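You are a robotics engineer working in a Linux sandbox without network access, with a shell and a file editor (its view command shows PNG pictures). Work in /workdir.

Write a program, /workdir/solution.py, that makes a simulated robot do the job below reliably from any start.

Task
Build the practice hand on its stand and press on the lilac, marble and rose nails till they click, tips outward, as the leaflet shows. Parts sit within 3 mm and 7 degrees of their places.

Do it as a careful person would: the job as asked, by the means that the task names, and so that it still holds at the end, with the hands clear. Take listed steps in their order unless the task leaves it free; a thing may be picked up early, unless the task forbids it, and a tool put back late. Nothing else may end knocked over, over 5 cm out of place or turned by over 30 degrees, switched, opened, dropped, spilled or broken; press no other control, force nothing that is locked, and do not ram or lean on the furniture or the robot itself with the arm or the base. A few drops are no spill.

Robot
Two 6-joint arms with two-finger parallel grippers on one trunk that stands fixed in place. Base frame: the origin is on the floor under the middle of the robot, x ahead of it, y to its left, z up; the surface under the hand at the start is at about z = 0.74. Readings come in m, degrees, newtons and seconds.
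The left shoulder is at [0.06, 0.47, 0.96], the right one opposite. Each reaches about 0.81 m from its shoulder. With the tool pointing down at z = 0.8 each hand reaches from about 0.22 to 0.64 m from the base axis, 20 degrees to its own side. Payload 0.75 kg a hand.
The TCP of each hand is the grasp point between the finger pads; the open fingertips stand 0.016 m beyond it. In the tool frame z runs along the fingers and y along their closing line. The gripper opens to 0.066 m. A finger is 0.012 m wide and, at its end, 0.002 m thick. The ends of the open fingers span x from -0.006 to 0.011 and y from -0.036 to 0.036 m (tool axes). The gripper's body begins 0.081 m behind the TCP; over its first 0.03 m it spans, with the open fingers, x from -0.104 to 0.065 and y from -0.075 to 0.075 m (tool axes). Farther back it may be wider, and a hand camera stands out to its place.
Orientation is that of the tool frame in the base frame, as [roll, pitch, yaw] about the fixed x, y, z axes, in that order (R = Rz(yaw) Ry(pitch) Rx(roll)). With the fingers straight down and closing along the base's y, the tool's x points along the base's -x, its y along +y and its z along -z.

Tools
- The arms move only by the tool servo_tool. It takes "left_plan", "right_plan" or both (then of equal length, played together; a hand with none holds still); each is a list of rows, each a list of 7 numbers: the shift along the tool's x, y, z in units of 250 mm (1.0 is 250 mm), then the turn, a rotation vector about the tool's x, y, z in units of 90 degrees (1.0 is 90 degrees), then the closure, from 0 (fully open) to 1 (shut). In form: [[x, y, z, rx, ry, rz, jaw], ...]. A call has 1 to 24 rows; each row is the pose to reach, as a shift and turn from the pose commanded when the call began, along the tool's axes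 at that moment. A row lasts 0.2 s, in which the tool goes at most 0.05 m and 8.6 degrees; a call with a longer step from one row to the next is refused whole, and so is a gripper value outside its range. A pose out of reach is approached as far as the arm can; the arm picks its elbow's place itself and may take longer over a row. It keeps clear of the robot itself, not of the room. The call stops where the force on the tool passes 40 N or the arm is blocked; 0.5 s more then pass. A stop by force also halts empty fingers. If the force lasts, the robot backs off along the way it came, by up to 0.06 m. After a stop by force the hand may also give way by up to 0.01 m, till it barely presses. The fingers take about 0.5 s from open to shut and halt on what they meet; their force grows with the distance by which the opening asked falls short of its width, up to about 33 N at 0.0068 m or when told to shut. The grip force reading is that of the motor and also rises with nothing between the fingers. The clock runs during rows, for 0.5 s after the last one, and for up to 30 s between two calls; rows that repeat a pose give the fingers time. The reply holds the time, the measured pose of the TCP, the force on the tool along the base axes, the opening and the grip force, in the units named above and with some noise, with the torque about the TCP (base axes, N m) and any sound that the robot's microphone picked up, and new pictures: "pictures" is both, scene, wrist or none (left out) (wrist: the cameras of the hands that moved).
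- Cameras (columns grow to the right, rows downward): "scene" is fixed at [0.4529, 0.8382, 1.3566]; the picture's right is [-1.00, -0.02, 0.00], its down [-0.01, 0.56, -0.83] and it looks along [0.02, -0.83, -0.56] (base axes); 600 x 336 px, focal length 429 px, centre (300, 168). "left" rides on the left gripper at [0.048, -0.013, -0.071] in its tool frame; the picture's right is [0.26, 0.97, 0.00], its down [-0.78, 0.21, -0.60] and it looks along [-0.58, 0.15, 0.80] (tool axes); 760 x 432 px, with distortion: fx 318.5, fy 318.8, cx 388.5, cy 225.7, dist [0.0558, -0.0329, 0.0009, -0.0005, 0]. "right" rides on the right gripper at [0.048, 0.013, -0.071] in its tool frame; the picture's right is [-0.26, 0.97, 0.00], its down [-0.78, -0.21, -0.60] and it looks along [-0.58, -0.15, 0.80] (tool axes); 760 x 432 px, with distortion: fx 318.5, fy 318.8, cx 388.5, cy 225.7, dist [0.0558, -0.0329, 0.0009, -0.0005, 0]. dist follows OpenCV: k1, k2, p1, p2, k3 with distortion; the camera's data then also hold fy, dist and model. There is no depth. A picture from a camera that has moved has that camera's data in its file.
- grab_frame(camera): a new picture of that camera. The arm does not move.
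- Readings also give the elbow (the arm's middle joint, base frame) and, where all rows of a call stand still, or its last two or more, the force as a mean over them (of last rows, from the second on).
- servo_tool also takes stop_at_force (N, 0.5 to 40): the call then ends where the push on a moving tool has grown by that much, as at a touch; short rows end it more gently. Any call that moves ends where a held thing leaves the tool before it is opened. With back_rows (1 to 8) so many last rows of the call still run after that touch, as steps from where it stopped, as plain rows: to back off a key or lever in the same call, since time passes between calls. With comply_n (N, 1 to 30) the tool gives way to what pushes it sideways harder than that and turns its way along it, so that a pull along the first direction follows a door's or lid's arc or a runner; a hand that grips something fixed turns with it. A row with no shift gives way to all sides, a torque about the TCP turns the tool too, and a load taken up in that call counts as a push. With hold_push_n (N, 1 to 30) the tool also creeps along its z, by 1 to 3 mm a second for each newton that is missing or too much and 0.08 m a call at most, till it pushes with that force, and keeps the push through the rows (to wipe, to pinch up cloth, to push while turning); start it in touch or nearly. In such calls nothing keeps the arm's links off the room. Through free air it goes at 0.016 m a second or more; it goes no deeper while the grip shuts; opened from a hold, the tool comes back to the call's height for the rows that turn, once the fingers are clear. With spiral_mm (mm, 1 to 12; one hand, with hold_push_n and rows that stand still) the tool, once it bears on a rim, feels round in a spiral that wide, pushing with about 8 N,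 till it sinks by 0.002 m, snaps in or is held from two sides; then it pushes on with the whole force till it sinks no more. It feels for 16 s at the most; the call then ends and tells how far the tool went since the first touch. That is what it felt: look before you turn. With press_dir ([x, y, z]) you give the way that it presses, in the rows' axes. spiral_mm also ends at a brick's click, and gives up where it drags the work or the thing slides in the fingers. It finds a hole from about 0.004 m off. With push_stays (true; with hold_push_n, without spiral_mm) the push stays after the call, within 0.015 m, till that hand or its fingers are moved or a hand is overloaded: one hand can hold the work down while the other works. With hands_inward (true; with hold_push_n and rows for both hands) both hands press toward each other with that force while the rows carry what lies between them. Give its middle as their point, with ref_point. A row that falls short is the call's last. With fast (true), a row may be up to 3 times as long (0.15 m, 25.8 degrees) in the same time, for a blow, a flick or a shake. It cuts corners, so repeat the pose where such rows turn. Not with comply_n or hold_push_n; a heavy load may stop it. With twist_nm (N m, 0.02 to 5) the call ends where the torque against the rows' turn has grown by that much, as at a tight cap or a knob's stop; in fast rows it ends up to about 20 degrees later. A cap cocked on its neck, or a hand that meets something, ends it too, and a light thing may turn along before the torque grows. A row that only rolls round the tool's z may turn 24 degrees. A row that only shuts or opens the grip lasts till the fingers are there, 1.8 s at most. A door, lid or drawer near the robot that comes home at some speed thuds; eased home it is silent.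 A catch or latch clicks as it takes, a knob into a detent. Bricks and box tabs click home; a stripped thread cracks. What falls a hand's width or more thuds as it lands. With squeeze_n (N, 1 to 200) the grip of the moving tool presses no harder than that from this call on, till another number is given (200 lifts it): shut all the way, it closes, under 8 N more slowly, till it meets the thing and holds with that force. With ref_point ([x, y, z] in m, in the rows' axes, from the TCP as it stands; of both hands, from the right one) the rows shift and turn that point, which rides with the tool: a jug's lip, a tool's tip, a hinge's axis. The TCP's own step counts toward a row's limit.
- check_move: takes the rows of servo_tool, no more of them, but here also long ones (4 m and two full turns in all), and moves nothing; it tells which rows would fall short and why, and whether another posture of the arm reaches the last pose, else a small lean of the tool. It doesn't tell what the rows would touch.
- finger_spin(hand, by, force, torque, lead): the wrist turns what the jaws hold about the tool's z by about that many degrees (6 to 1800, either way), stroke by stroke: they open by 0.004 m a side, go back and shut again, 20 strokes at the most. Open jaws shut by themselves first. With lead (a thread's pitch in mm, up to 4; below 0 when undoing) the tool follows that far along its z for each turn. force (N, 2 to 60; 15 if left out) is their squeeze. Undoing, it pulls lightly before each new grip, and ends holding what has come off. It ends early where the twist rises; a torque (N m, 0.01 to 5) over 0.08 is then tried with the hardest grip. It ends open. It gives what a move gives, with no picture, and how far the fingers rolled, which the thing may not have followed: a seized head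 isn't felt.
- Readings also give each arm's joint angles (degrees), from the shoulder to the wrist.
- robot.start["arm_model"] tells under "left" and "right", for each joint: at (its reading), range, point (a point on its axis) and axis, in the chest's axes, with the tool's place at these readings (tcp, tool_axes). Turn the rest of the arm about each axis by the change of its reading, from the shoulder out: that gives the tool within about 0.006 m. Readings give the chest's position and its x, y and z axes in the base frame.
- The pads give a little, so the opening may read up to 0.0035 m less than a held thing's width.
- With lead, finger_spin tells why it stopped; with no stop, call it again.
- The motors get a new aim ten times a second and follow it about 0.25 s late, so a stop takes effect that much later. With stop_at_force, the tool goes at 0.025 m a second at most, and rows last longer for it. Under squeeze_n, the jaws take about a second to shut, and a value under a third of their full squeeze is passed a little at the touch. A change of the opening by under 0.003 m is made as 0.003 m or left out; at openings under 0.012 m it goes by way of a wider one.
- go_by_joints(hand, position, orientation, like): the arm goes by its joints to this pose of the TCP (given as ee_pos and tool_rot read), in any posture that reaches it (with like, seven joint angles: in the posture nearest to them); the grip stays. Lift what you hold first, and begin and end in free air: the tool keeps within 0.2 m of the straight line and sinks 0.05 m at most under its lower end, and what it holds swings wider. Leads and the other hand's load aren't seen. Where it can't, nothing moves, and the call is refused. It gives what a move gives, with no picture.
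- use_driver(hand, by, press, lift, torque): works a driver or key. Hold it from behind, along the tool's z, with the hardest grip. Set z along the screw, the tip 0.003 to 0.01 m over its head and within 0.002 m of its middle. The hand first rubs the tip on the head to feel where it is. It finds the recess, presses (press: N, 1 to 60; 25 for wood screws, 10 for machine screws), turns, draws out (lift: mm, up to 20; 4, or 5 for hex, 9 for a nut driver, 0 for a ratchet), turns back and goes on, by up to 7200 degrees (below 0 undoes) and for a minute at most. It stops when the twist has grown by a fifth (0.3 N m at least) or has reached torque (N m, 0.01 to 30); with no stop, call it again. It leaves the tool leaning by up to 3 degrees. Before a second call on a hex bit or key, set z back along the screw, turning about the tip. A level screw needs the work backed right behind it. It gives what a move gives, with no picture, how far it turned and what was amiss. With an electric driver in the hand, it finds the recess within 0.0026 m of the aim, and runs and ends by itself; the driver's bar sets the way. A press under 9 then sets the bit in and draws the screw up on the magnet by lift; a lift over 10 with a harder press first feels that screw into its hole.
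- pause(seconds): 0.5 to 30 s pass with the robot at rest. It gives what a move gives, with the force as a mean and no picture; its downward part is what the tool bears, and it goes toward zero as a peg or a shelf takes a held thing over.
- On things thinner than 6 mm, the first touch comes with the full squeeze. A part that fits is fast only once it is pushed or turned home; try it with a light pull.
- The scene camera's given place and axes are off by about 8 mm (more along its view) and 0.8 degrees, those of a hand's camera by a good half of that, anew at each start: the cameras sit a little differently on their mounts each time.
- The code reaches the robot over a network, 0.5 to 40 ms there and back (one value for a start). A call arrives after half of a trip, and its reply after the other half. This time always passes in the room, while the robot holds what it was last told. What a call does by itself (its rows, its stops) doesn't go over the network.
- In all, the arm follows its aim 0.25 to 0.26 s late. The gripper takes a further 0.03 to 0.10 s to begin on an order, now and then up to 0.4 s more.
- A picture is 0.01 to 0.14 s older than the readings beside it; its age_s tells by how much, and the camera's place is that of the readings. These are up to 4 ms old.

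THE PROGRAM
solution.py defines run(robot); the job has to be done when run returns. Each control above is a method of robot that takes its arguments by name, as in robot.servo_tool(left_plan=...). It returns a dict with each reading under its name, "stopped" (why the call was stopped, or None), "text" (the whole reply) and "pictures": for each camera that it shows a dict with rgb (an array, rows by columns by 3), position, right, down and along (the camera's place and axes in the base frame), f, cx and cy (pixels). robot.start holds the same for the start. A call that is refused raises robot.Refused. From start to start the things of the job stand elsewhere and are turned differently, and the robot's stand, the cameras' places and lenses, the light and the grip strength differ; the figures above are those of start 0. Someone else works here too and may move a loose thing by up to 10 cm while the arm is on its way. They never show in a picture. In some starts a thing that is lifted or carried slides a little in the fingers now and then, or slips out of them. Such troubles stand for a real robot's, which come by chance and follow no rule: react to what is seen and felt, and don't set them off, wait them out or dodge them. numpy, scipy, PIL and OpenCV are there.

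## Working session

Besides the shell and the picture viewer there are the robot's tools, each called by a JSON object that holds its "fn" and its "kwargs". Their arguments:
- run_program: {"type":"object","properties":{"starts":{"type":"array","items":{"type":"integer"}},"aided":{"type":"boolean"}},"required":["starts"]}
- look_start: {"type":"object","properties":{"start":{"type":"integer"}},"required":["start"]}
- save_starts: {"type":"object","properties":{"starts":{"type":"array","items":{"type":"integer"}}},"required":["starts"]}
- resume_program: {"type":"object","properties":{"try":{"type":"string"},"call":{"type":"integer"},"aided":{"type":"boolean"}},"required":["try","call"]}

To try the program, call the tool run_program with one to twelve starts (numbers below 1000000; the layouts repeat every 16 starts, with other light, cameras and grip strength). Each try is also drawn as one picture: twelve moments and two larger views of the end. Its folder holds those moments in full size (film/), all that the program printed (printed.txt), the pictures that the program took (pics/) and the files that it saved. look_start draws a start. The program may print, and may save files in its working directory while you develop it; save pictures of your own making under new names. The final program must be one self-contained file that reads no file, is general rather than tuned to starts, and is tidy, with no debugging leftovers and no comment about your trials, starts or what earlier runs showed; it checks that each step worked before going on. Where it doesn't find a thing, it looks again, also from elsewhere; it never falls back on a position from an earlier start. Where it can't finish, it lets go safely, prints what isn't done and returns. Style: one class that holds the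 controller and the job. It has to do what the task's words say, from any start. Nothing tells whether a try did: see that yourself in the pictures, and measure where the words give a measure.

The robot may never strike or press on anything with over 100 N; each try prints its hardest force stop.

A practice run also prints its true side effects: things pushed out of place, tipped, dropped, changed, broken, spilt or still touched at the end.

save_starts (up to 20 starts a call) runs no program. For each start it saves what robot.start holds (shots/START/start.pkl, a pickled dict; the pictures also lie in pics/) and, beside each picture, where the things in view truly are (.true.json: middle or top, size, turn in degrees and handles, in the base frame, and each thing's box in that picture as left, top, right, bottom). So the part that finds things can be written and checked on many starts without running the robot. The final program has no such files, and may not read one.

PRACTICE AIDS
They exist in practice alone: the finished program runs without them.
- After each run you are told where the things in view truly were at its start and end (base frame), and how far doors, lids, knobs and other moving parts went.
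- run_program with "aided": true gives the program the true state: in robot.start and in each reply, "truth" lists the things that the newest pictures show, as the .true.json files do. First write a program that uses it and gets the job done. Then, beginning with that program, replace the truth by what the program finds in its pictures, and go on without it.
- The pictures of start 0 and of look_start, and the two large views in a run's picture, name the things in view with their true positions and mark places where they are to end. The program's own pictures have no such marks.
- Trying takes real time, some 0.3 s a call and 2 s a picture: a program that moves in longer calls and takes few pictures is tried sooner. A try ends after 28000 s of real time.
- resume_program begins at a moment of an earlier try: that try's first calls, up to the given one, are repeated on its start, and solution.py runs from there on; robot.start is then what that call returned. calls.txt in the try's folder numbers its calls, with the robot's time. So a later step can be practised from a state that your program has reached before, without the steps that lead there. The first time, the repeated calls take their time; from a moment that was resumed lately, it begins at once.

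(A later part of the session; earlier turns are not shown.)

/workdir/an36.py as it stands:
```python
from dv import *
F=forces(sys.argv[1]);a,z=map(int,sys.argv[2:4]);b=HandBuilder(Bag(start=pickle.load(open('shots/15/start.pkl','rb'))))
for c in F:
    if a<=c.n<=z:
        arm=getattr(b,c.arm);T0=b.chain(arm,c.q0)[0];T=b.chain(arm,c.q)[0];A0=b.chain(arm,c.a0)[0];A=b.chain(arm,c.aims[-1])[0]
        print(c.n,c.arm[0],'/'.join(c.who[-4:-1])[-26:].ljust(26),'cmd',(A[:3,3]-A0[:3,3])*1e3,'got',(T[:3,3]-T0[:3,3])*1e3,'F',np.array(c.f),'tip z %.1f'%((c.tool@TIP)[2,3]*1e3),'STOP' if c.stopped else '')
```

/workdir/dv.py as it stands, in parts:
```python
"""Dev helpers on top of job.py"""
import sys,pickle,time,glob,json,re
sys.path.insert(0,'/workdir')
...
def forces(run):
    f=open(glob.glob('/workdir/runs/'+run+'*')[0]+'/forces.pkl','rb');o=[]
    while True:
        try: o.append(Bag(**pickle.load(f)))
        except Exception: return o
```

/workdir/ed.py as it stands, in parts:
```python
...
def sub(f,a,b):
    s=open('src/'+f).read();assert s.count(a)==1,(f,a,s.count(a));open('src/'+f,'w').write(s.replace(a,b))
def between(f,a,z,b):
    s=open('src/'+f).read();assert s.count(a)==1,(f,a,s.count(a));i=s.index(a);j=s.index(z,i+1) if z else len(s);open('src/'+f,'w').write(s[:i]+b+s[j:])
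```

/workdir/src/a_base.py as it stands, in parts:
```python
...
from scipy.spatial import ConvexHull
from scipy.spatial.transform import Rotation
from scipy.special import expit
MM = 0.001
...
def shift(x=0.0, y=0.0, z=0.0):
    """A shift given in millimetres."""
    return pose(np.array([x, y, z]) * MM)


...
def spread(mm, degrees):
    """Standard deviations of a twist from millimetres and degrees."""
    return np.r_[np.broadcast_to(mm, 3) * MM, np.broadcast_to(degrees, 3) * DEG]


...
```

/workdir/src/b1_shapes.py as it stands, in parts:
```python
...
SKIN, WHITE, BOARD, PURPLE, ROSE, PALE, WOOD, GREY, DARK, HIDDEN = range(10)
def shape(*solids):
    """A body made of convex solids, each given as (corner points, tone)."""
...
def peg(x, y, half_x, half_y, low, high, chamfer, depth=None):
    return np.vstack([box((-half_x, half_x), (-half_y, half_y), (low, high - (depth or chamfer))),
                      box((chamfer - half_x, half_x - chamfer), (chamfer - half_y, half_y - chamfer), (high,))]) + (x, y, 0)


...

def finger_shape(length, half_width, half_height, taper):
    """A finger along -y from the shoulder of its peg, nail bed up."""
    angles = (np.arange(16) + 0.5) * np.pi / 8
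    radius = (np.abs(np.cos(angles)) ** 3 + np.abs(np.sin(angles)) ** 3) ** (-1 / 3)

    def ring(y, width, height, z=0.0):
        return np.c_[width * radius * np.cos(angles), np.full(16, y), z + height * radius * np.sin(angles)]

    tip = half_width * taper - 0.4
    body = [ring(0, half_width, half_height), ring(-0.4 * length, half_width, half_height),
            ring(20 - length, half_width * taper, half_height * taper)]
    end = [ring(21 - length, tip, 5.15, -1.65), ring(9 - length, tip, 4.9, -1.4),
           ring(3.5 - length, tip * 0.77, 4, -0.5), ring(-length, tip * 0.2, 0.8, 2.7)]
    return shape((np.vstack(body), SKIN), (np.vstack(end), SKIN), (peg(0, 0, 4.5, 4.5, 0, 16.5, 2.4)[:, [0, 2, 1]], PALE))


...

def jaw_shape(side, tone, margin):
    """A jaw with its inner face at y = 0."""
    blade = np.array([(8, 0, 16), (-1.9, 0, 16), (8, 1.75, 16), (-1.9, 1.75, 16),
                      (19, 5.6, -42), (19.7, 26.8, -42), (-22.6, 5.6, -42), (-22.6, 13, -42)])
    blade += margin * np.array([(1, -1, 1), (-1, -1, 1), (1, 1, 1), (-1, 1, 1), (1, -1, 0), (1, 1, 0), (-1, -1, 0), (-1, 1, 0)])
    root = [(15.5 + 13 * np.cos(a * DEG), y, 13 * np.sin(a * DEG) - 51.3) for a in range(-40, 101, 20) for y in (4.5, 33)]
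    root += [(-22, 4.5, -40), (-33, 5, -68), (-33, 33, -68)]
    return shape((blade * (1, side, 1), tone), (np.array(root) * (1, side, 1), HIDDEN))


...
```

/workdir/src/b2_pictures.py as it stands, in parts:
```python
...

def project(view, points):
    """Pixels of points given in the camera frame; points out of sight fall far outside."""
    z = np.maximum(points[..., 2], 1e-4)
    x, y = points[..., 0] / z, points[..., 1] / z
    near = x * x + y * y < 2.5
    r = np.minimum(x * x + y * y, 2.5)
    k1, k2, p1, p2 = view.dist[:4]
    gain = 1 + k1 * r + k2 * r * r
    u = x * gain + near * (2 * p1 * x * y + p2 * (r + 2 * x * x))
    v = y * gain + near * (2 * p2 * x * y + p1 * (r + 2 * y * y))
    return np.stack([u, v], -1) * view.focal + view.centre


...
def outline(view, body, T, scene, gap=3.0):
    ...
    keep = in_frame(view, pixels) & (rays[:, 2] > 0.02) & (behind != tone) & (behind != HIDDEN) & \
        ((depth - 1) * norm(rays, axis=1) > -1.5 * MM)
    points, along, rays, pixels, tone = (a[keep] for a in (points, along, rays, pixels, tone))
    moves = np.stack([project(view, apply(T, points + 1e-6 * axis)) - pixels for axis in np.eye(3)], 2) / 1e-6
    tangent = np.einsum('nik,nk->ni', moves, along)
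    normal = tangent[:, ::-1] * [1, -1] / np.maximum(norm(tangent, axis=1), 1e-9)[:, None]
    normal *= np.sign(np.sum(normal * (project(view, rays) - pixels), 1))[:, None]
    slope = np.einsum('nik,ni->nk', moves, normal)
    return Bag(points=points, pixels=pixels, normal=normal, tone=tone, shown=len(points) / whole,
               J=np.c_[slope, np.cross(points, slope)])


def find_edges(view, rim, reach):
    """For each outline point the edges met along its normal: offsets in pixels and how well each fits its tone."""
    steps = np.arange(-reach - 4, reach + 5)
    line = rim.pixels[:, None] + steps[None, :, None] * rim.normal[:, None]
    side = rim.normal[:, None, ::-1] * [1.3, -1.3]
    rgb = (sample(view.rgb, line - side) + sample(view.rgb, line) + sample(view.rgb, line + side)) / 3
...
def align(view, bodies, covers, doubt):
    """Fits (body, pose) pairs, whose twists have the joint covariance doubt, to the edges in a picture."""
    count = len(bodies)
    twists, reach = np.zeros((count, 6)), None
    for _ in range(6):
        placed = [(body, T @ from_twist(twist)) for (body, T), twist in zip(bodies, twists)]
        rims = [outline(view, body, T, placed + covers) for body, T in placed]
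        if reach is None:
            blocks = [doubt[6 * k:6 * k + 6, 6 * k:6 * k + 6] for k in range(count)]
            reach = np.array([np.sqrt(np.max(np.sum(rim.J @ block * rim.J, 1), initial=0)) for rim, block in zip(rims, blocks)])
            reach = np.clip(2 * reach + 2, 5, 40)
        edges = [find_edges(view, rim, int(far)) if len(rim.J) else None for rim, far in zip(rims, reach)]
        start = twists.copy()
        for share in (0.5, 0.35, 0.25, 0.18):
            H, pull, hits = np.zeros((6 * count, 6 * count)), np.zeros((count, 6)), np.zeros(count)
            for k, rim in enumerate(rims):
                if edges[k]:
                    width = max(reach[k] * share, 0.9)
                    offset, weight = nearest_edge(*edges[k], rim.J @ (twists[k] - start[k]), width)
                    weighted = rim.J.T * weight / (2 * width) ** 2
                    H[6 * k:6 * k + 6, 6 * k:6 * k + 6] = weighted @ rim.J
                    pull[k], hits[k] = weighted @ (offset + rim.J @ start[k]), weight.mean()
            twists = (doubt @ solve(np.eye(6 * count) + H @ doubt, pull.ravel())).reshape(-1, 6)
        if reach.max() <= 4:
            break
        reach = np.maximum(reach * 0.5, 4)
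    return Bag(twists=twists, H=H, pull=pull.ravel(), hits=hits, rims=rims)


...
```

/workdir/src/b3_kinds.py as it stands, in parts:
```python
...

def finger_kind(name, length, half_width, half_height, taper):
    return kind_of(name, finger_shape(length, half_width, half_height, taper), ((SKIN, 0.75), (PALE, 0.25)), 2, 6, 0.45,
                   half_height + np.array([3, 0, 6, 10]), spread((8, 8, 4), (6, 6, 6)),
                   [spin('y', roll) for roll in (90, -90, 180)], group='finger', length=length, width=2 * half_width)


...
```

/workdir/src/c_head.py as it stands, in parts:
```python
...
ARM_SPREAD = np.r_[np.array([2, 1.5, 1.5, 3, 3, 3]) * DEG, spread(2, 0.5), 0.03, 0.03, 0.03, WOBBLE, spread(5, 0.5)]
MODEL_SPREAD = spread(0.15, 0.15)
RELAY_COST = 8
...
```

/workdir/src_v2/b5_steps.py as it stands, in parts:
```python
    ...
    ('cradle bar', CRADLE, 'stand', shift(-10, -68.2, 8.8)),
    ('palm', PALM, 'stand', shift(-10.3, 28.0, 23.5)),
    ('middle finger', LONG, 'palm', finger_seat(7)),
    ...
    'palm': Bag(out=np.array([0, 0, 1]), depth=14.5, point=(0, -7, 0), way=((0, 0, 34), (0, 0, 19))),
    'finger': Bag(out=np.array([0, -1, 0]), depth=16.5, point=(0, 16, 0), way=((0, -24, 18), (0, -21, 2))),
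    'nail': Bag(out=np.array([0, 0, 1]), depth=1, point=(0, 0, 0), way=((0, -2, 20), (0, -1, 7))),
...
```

View /workdir/v/a.png

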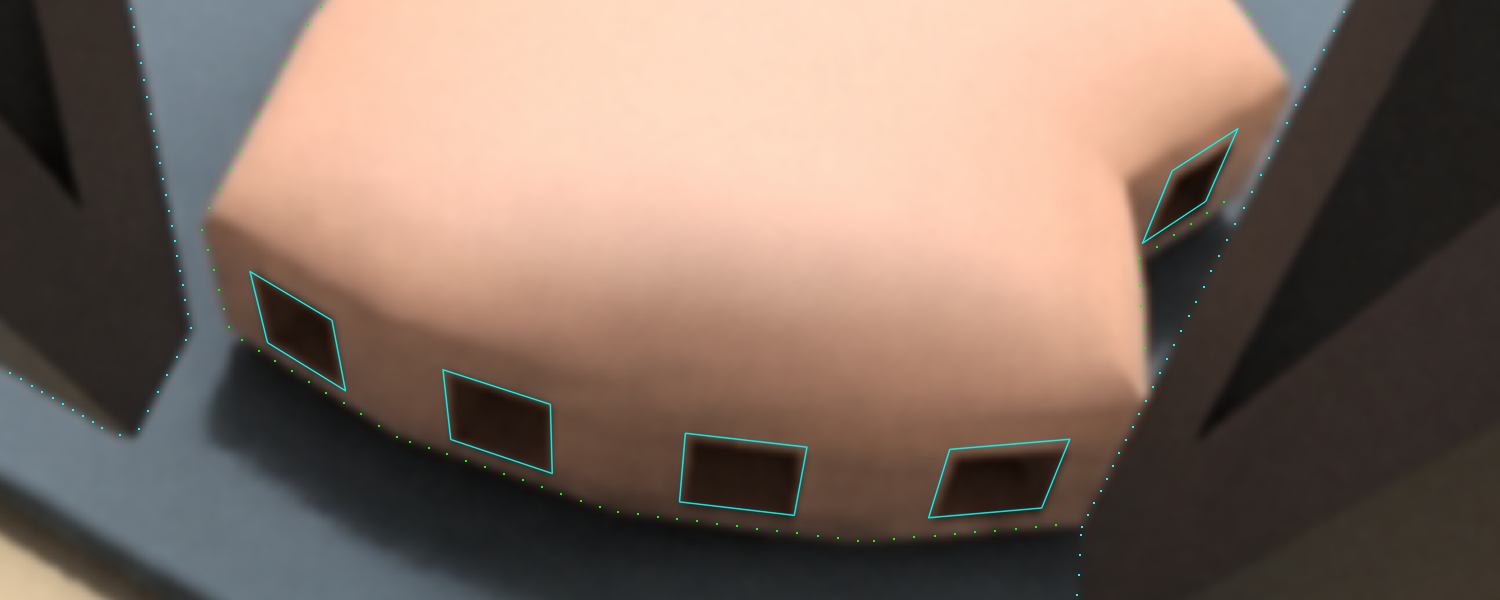

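```bash
cd /workdir; cat > e1.py <<'E'
from ed import *
between('b1_shapes.py','def finger_shape(','def jaw_shape','''def ring(y, half_width, bottom, top):
    """A cross-section between an ellipse and a rectangle."""
    angles = (np.arange(16) + 0.5) * np.pi / 8
    radius = 1.012 * (np.abs(np.cos(angles)) ** 2.8 + np.abs(np.sin(angles)) ** 2.8) ** (-1 / 2.8)
    return np.c_[half_width * radius * np.cos(angles), np.full(16, y), (top + bottom + (top - bottom) * radius * np.sin(angles)) / 2]


def finger_shape(length, half_width, half_height):
    """A finger along -y from the shoulder of its peg, nail bed up."""
    widths = *(half_width + np.array([0.5, 0, 0.5, -0.2])), 7.55
    tops = *(half_height + np.array([0.2, -0.4, 0.37])), 7.9, 7.0
    body = [ring(y, width, 0.15 - half_height, top) for y, width, top in zip(np.linspace(0, 19.8 - length, 5), widths, tops)]
    bed = [ring(y - length, *section) for y, *section in ((21, 7.2, -7.8, 3.5), (9, 6.9, -7.1, 3.55), (3.5, 5.7, -4.4, 3.7), (0, 1.8, 1.1, 3.4))]
    return shape(*[(np.vstack(rings), SKIN) for rings in (body[:2], body[1:4], body[3:], bed)],
                 (peg(0, 0, 4.6, 4.6, 0, 17.5, 1.9, 2.9)[:, [0, 2, 1]], PALE))


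def nail_shape(tone):
    """A nail with its tip at -y."""
    sections = (13.45, 3.9, 3.8), (12, 6.4, 4.5), (10, 7.25, 4.9), (1, 7.3, 5.3), (-6, 6.2, 4.5), (-10, 4.4, 3.6), (-13.45, 1.05, 1.8)
    arch = (1, 0), (0.98, 0.3), (0.85, 0.68), (0.45, 0.97)
    return shape(([(side * across * width, y, up * top) for y, width, top in sections for across, up in arch for side in (1, -1)], tone))


''')
sub('b3_kinds.py','def finger_kind(name, length, half_width, half_height, taper):','def finger_kind(name, length, half_width, half_height):')
sub('b3_kinds.py','finger_shape(length, half_width, half_height, taper)','finger_shape(length, half_width, half_height)')
sub('b3_kinds.py','width=2 * half_width)','width=2 * half_width + 0.5)')
between('b3_kinds.py',"LONG = ","MARBLE, ","""LONG = finger_kind('long finger', 84.25, 8.05, 8)
MEDIUM = finger_kind('medium finger', 74.15, 8.05, 8)
SHORT = finger_kind('short finger', 58.15, 7.33, 8)
THUMB = finger_kind('thumb', 56.2, 9.58, 8.95)
""")
sub('b5_steps.py','shift(-10.3, 28.0, 23.5)','shift(-10.3, 27.8, 23.0)')
sub('b5_steps.py','depth=16.5, point=(0, 16, 0), way=((0, -24, 18), (0, -21, 2))','depth=17.3, point=(0, 17, 0), way=((0, -25, 18), (0, -22, 3))')
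sub('b2_pictures.py','''    return Bag(points=points, pixels=pixels, normal=normal, tone=tone, shown=len(points) / whole,
               J=np.c_[slope, np.cross(points, slope)])
''','''    return Bag(points=points, pixels=pixels, normal=normal, tone=tone, shown=len(points) / whole,
               J=np.c_[slope, np.cross(points, slope)])


def shape_noise(rim):
    """How a model's errors and a picture's blur shift neighbouring outline points alike (square pixels)."""
    scale = norm(rim.J[:, :3], axis=1) * SHAPE_ERROR
    return np.outer(scale, scale) * np.exp(-0.5 * cdist(rim.points, rim.points, 'sqeuclidean') / 0.012 ** 2) + 0.25 ** 2
''')
sub('b2_pictures.py','''        start = twists.copy()
''','''        start, noises = twists.copy(), [shape_noise(rim) for rim in rims]
''')
sub('b2_pictures.py','''                    weighted = rim.J.T * weight / (2 * width) ** 2
''','''                    weighted = solve(noises[k] + np.diag((1.5 * width) ** 2 / (weight + 1e-6)), rim.J).T
''')
sub('b2_pictures.py','def project(view','''SHAPE_ERROR = 0.15 * MM


def project(view''')
sub('a_base.py','from scipy.spatial.transform','from scipy.spatial.distance import cdist\nfrom scipy.spatial.transform')
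sub('c_head.py','MODEL_SPREAD = spread(0.15, 0.15)','MODEL_SPREAD = spread(0.1, 0.1)')
E
python3 e1.py; ./build.sh
python3 - <<'E'
s=open('/workdir/dv.py').read()
s=s.replace("import sys,pickle,time,glob,json,re","import os;os.environ.setdefault('OPENBLAS_NUM_THREADS','1')\nimport sys,pickle,time,glob,json,re")
open('/workdir/dv.py','w').write(s)
E
python3 an33.py 032 033
cat > an40.py <<'E'
from dv import *
F=forces('032')+forces('033');import collections
G=collections.defaultdict(list)
for c in F:
    w=[x for x in c.who if x not in('send','drive','<lambda>','attempt','run','install')]
    if c.n<340 or 'views' in c.who or len(F)-F.index(c)<130: G['/'.join(w[-2:])].append((norm(c.f),*c.f,c.n))
for k,v in G.items():
    v=np.array(v);print(k.ljust(24),len(v),'|F| median %.1f 90%% %.1f max %.1f at %d'%(np.median(v[:,0]),np.percentile(v[:,0],90),v[:,0].max(),v[v[:,0].argmax(),4]),'mean',v[:,1:4].mean(0),'sd',v[:,1:4].std(0))
E
python3 an40.py; python3 an36.py 032 272 289
```

```text
032 15 edge 0.266 [array([ 446., -168.]), array([446., 306.])] [array([198., 210.]), array([156., 216.])]
stand -0,2,-0|-0|t0/0  cradle -2,2,1|-0|t3/0  palm -0,2,-2|0|t1/0  long f -0,1,0|0|t0/0  medium 0,1,0|0|t0/0  medium 0,1,0|-0|t0/0  short  1,1,0|0|t0/0  thumb -0,1,0|-0|t0/0  marble -1,1,1|-1|t0/0  marble -1,1,1|-0|t0/0  lilac  -1,1,1|-1|t0/0  lilac  -1,1,1|-1|t0/0  rose n -1,1,1|-1|t0/0
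033 6 edge 0.272 [array([ 451., -220.]), array([449., 220.])] [array([201., 207.]), array([158. , 219.3])]
stand 5,2,0|1|t0/0  cradle 2,-1,0|2|t5/6  palm 1,2,-2|1|t0/0  long f 10,1,-1|1|t1/0  medium 12,0,0|1|t0/0  medium 7,-1,0|0|t0/0  short  13,0,1|1|t0/0  thumb 12,0,-1|1|t1/0  marble 5,-1,1|-0|t0/0  marble 4,-0,0|-0|t0/0  lilac  6,-1,1|-0|t0/0  lilac  4,-1,0|0|t0/0  rose n 5,-1,1|0|t0/0
park/travel              25 |F| median 2.3 90% 7.5 max 9.6 at 99 mean [ 2.1 -0.1 -0.8] sd [2.9 2.3 1.1]
survey/travel            24 |F| median 4.7 90% 9.9 max 11.8 at 26 mean [-0.7  0.1 -0.6] sd [4.7 3.8 1.4]
survey/snap              20 |F| median 3.4 90% 6.7 max 9.2 at 20 mean [ 1.1  0.3 -0.5] sd [3.2 2.4 1.4]
survey/set_jaws          8 |F| median 4.1 90% 6.6 max 7.1 at 19 mean [ 1.2 -1.4 -0.3] sd [3.3 2.6 1.3]
grasp/travel             17 |F| median 4.6 90% 10.9 max 11.9 at 242 mean [-1.1  1.6 -0.7] sd [3.1 5.1 0.8]
look/snap                100 |F| median 3.3 90% 7.4 max 11.0 at 95 mean [ 0.2  0.5 -1. ] sd [3.2 3.1 0.9]
grasp/move               18 |F| median 3.5 90% 9.1 max 10.3 at 322 mean [-0.5  1.8 -0.4] sd [3.4 3.9 0.6]
grasp/set_jaws           26 |F| median 3.9 90% 7.2 max 9.4 at 144 mean [ 0.8 -1.6 -0.1] sd [3.  3.  0.5]
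grasp/settle             54 |F| median 3.1 90% 7.4 max 10.3 at 108 mean [ 0.  -0.4 -0.7] sd [2.7 3.4 0.7]
rise/move                58 |F| median 3.2 90% 7.4 max 10.5 at 245 mean [ 1.  -0.2 -1. ] sd [3.1 3.3 0.7]
present/travel           6 |F| median 7.6 90% 10.8 max 11.1 at 186 mean [-3.3 -0.2 -0.8] sd [2.6 6.6 1.2]
present/move             5 |F| median 6.1 90% 8.0 max 8.9 at 88 mean [-2.6  3.8 -1.7] sd [3.1 1.8 0.9]
align/settle             33 |F| median 2.5 90% 8.3 max 9.7 at 155 mean [ 0.6 -1.6 -0.5] sd [2.6 3.2 1. ]
slide_in/move            15 |F| median 3.1 90% 8.2 max 12.3 at 94 mean [-0.7  0.4 -0. ] sd [3.3 3.8 1.2]
slide_in/press           2 |F| median 11.6 90% 15.4 max 16.4 at 67 mean [ 0.3  0.8 11. ] sd [2.7 1.5 5.1]
slide_in/relax           1 |F| median 9.0 90% 9.0 max 9.0 at 68 mean [-6.4  6.3  0.2] sd [0. 0. 0.]
let_go/set_jaws          15 |F| median 2.4 90% 6.6 max 8.5 at 72 mean [-0.7  1.4 -0.7] sd [2.2 2.8 0.9]
put_down/travel          5 |F| median 5.2 90% 10.1 max 10.2 at 307 mean [-2.7 -5.5 -0.2] sd [1.8 2.8 1.4]
put_down/move            3 |F| median 5.6 90% 6.8 max 7.1 at 310 mean [-0.8 -1.6  0.1] sd [2.5 4.7 0.5]
put_down/settle          9 |F| median 2.8 90% 7.8 max 7.9 at 222 mean [ 0.4  1.3 -0.5] sd [2.1 4.  0.7]
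inspect/travel           7 |F| median 3.3 90% 7.1 max 9.2 at 125 mean [-0.1  2.2 -1. ] sd [2.6 3.1 0.9]
travel                   52 |F| median 3.5 90% 9.7 max 12.3 at 50 mean [ 1.4  0.7 -1.1] sd [4.3 2.6 1.5]
272 l slide_in/align/settle      cmd [ 2.4 -0.3 -4.7] got [ 2.3  0.4 -3.7] F [-2.1  2.  -1.4] tip z 770.8 
273 l slide_in/align/settle      cmd [-0.2  0.2 -0.2] got [ 0.2 -0.2  0.3] F [-3.   1.4 -0.6] tip z 771.1 
274 l slide_in/align/settle      cmd [ 0. -0.  0.] got [ 0.2 -0.1  0.1] F [-0.2 -0.4 -0.8] tip z 771.2 
275 l slide_in/align/settle      cmd [-0.   0.2 -0.1] got [-0.2 -0.6  0.1] F [ 0.8 -0.3 -0.9] tip z 771.3 
276 l slide_in/align/settle      cmd [-0.  0. -0.] got [ 0.3 -0.3 -0. ] F [ 5.6 -5.8 -1.4] tip z 771.3 
277 l slide_in/align/settle      cmd [-0.7  0.8 -0.1] got [-0.5  1.8  0.1] F [ 3.7 -4.6 -0.7] tip z 771.4 
278 l slide_in/align/settle      cmd [ 0. -0.  0.] got [ 0.1 -0.3  0. ] F [ 1.2 -2.6 -0.9] tip z 771.4 
279 l slide_in/align/settle      cmd [-0.  0. -0.] got [ 0.1 -0.1  0.1] F [-0.9  1.5  1. ] tip z 771.5 
280 l slide_in/align/settle      cmd [ 0. -0.  0.] got [-0.  -0.1  0. ] F [ 1.  -0.3  0. ] tip z 771.5 
281 l slide_in/align/settle      cmd [-0.  0. -0.] got [ 0.1 -0.  -0. ] F [ 1.1 -1.4  0.2] tip z 771.5 
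282 l install/slide_in/move      cmd [ 5.5 -1.8 -1.1] got [ 5.1 -1.2 -0.4] F [-2.   1.4  0.1] tip z 771.1 
283 l slide_in/align/settle      cmd [-0.6 -0.5 -0. ] got [-0.4 -0.7  0.1] F [-2.   1.1 -0.5] tip z 771.2 
284 l slide_in/align/settle      cmd [ 0. -0.  0.] got [ 0.5 -0.4 -0. ] F [-1.  -0.9  0.2] tip z 771.2 
285 l slide_in/align/settle      cmd [-0.8  0.9 -0.2] got [-1.4  1.1 -0.1] F [-0.9  0.1  0.7] tip z 771.1 
286 l install/slide_in/move      cmd [ 6.1 -1.4  0.6] got [ 6.7 -1.7 -0.2] F [-0.4  0.9 -1.4] tip z 771.0 
287 l slide_in/watch/look        cmd [0. 0. 0.] got [-0.  0. -0.] F [ 0.7  1.  -1.8] tip z 771.0 
288 l install/slide_in/move      cmd [ 9.  -1.4  0.9] got [ 7.8 -1.8  1.2] F [-4.1  4.7 -1.3] tip z 772.0 
289 l slide_in/watch/look        cmd [0. 0. 0.] got [-0.  -0.2  0. ] F [-1.4  0.2 -0.6] tip z 772.0 
```

```bash
cd /workdir && ls && wc -l src/*.py && cat build.sh && cat src/a_base.py src/b1_shapes.py
```

```text
__pycache__
an1.py
an10.py
an11.py
an12.py
an13.py
an14.py
an15.py
an16.py
an17.py
an18.py
an19.py
an2.py
an20.py
an21.py
an22.py
an23.py
an24.py
an25.py
an26.py
an27.py
an28.py
an29.py
an3.py
an30.py
an31.py
an32.py
an33.py
an34.py
an35.py
an36.py
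an37.py
an38.py
an39.py
an4.py
an40.py
an5.py
an6.py
an7.py
an8.py
an9.py
build.sh
bundle.py
cal.py
core.py
dev.py
devrun.py
dv.py
e1.py
ed.py
fing.pkl
fit2.py
fitdev.py
job.py
job_v1.py
m_cams.pkl
m_jaw.pkl
nail.pkl
ortho.py
palm.pkl
pics
runs
sheet.py
shots
show.py
solution.py
src
src_v1
src_v2
start0
up.py
v
xp.py
   73 src/a_base.py
  130 src/b1_shapes.py
  219 src/b2_pictures.py
   36 src/b3_kinds.py
   61 src/b4_grips.py
   33 src/b5_steps.py
   40 src/c_head.py
  211 src/d_arm.py
  244 src/e_see.py
  172 src/f_plan.py
  138 src/g_handle.py
  263 src/h_job.py
    2 src/z_run.py
 1622 total
#!/bin/bash
cd /workdir; python3 - <<'P'
import glob
parts=[open(f).read().rstrip('\n') for f in sorted(glob.glob('src/*.py'))]
out=parts[0]
for p in parts[1:]: out+=('\n\n' if p.startswith('    ') else '\n\n\n')+p
open('job.py','w').write(out+'\n')
P
"""Builds the practice hand on its stand and presses the five nails on."""
from itertools import combinations, product
from operator import attrgetter
from types import SimpleNamespace as Bag

import cv2
import numpy as np
from numpy.linalg import inv, norm, solve
from scipy.spatial import ConvexHull
from scipy.spatial.distance import cdist
from scipy.spatial.transform import Rotation
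from scipy.special import expit

MM = 0.001
DEG = np.pi / 180
TABLE = 0.74


# ---------------------------------------------------------------- poses

def pose(place=(0, 0, 0), turn=None):
    T = np.eye(4)
    T[:3, 3] = place
    if turn is not None:
        T[:3, :3] = turn
    return T


def shift(x=0.0, y=0.0, z=0.0):
    """A shift given in millimetres."""
    return pose(np.array([x, y, z]) * MM)


def rotation(vector):
    return cv2.Rodrigues(np.array(vector, float))[0]


def spin(axis, degrees):
    return pose(turn=rotation(np.eye(3)['xyz'.index(axis)] * degrees * DEG))


def from_twist(v):
    return pose(v[:3], rotation(v[3:]))


def to_twist(T):
    return np.r_[T[:3, 3], Rotation.from_matrix(T[:3, :3]).as_rotvec()]


def adjoint(T):
    """Carries a twist from the frame T into the frame that T is given in."""
    R = T[:3, :3]
    return np.block([[R, np.cross(T[:3, 3], R.T).T], [np.zeros((3, 3)), R]])


def apply(T, points):
    return np.asarray(points) @ T[:3, :3].T + T[:3, 3]


def heading(T):
    return np.degrees(np.arctan2(T[1, 0], T[0, 0]))


def above(T, mm):
    return shift(z=mm) @ T


def spread(mm, degrees):
    """Standard deviations of a twist from millimetres and degrees."""
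    return np.r_[np.broadcast_to(mm, 3) * MM, np.broadcast_to(degrees, 3) * DEG]


DOWN = spin('y', 180)
# ---------------------------------------------------------------- shapes (mm)

SKIN, WHITE, BOARD, PURPLE, ROSE, PALE, WOOD, GREY, DARK, HIDDEN = range(10)


def shape(*solids):
    """A body made of convex solids, each given as (corner points, tone)."""
    planes, first, edges, normals, owner, corners = [], [], [], [], [], []
    for k, (points, _) in enumerate(solids):
        points = np.asarray(points, float)
        hull = ConvexHull(points)
        faces, face = np.unique(hull.equations.round(5), axis=0, return_inverse=True)
        face = face.ravel()
        for a, (triangle, others) in enumerate(zip(hull.simplices, hull.neighbors)):
            for j, b in enumerate(others):
                if a < b and face[a] != face[b]:
                    edges.append(points[np.delete(triangle, j)] * MM)
                    normals.append(faces[[face[a], face[b]], :3])
                    owner.append(k)
        first.append(sum(map(len, planes)))
        planes.append(faces * [1, 1, 1, MM])
        corners.append(points[hull.vertices] * MM)
    points = np.vstack(corners)
    centre = (points.min(0) + points.max(0)) / 2
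    return Bag(planes=np.vstack(planes), first=np.array(first), edges=np.array(edges), normals=np.array(normals),
               owner=np.array(owner), corners=corners, middles=np.array([c.mean(0) for c in corners]),
               tones=np.array([tone for _, tone in solids]), points=points, centre=centre,
               radius=norm(points - centre, axis=1).max())


def box(x, y, z):
    return np.array(list(product(x, y, z)), float)


def prism(outline, *heights):
    return np.array([(x, y, z) for x, y in outline for z in heights], float)


def peg(x, y, half_x, half_y, low, high, chamfer, depth=None):
    return np.vstack([box((-half_x, half_x), (-half_y, half_y), (low, high - (depth or chamfer))),
                      box((chamfer - half_x, half_x - chamfer), (chamfer - half_y, half_y - chamfer), (high,))]) + (x, y, 0)


def stand_shape():
    post = [(58 + 6.2 * np.cos(a), -6.5 + 6.2 * np.sin(a)) for a in np.arange(12) * np.pi / 6]
    return shape((peg(0, 0, 90, 100, 8.1, 10, 1.8), WHITE), (box((-90, 90), (-100, 100), (0, 8.1)), HIDDEN),
                 (peg(-10, 26.6, 23.9, 38.9, 10, 24, 1.8), WHITE), (prism(post, 10, 27), WHITE),
                 (peg(-10, 21, 7, 18, 24, 38, 2, 3.3), GREY), *[(peg(x, -70.2, 4, 4, 10, 17.8, 1.6, 2.4), GREY) for x in (-40, 20)])


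def cradle_shape():
    def arc(radii, angles):
        return [(r * np.sin(a * DEG), 120 - r * np.cos(a * DEG)) for r in radii for a in angles]

    joints = np.linspace(-29.45, 29.45, 9)
    return shape(*[(prism(arc((114.2, 137.7), joints[k:k + 2]), 0.9, 17.2), PURPLE) for k in range(8)],
                 *[(prism(arc((116, 136), (a - 0.7, a + 0.7)), 16, 20), PURPLE) for a in (-27.8, -14, 0, 14, 27.8)])


def palm_shape():
    rim = np.array([(-26.45, 65.85), (27.65, 65.33), (27.16, 48.7), (29.16, 35.3), (47.25, 9.5), (55, -8.7),
                    (40.06, -27.9), (41.95, -55.8), (22.3, -63.3), (0, -66.07), (-21.3, -63.3), (-41.6, -55.5),
                    (-43.36, -27.7), (-41.4, -0.6), (-35.7, 20.15), (-28.4, 35.4), (-26.2, 49.2)])
    pieces = [0, 1, 2, 16], [16, 2, 3, 15], [3, *range(6, 16)], [3, 4, 5, 6, 13]
    return shape(*[(np.vstack([prism(rim[k] * 0.88, 0), prism(rim[k], 4.2, 19.45), prism(rim[k] * 0.86, 24.1)]), SKIN)
                   for k in pieces])


def ring(y, half_width, bottom, top):
    """A cross-section between an ellipse and a rectangle."""
    angles = (np.arange(16) + 0.5) * np.pi / 8
    radius = 1.012 * (np.abs(np.cos(angles)) ** 2.8 + np.abs(np.sin(angles)) ** 2.8) ** (-1 / 2.8)
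    return np.c_[half_width * radius * np.cos(angles), np.full(16, y), (top + bottom + (top - bottom) * radius * np.sin(angles)) / 2]


def finger_shape(length, half_width, half_height):
    """A finger along -y from the shoulder of its peg, nail bed up."""
    widths = *(half_width + np.array([0.5, 0, 0.5, -0.2])), 7.55
    tops = *(half_height + np.array([0.2, -0.4, 0.37])), 7.9, 7.0
    body = [ring(y, width, 0.15 - half_height, top) for y, width, top in zip(np.linspace(0, 19.8 - length, 5), widths, tops)]
    bed = [ring(y - length, *section) for y, *section in ((21, 7.2, -7.8, 3.5), (9, 6.9, -7.1, 3.55), (3.5, 5.7, -4.4, 3.7), (0, 1.8, 1.1, 3.4))]
    return shape(*[(np.vstack(rings), SKIN) for rings in (body[:2], body[1:4], body[3:], bed)],
                 (peg(0, 0, 4.6, 4.6, 0, 17.5, 1.9, 2.9)[:, [0, 2, 1]], PALE))


def nail_shape(tone):
    """A nail with its tip at -y."""
    sections = (13.45, 3.9, 3.8), (12, 6.4, 4.5), (10, 7.25, 4.9), (1, 7.3, 5.3), (-6, 6.2, 4.5), (-10, 4.4, 3.6), (-13.45, 1.05, 1.8)
    arch = (1, 0), (0.98, 0.3), (0.85, 0.68), (0.45, 0.97)
    return shape(([(side * across * width, y, up * top) for y, width, top in sections for across, up in arch for side in (1, -1)], tone))


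def jaw_shape(side, tone, margin):
    """A jaw with its inner face at y = 0."""
    blade = np.array([(8, 0, 16), (-1.9, 0, 16), (8, 1.75, 16), (-1.9, 1.75, 16),
                      (19, 5.6, -42), (19.7, 26.8, -42), (-22.6, 5.6, -42), (-22.6, 13, -42)])
    blade += margin * np.array([(1, -1, 1), (-1, -1, 1), (1, 1, 1), (-1, 1, 1), (1, -1, 0), (1, 1, 0), (-1, -1, 0), (-1, 1, 0)])
    root = [(15.5 + 13 * np.cos(a * DEG), y, 13 * np.sin(a * DEG) - 51.3) for a in range(-40, 101, 20) for y in (4.5, 33)]
    root += [(-22, 4.5, -40), (-33, 5, -68), (-33, 33, -68)]
    return shape((blade * (1, side, 1), tone), (np.array(root) * (1, side, 1), HIDDEN))


JAWS = {side: jaw_shape(side, DARK, 0) for side in (1, -1)}
JAW_COVERS = {side: jaw_shape(side, HIDDEN, 0.6) for side in (1, -1)}


def cast(body, origin, rays):
    """Depth (in ray lengths) and tone of the first solid that each ray meets."""
    depth, tone = np.full(len(rays), np.inf), np.full(len(rays), -1)
    near = np.flatnonzero(norm(np.cross(rays, body.centre - origin), axis=1) < body.radius * norm(rays, axis=1))
    if len(near):
        slope = rays[near].astype(np.float32) @ body.planes[:, :3].T.astype(np.float32)
        slope[slope == 0] = 1e-12
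        t = (-(body.planes[:, :3] @ origin + body.planes[:, 3])).astype(np.float32) / slope
        enter = np.maximum.reduceat(np.where(slope < 0, t, -np.inf), body.first, axis=1)
        leave = np.minimum.reduceat(np.where(slope > 0, t, np.inf), body.first, axis=1)
        enter[(enter > leave) | (leave < 0)] = np.inf
        depth[near], tone[near] = enter.min(1), body.tones[enter.argmin(1)]
    return depth, tone


def first_met(scene, rays):
    """Depth and tone of what rays from the camera meet in a scene of (body, pose in the camera frame)."""
    depth, tone = np.full(len(rays), np.inf), np.full(len(rays), -1)
    for body, T in scene:
        back = inv(T)
        t, met = cast(body, back[:3, 3], rays @ back[:3, :3].T)
        tone = np.where(t < depth, met, tone)
        depth = np.minimum(t, depth)
    return depth, tone
```

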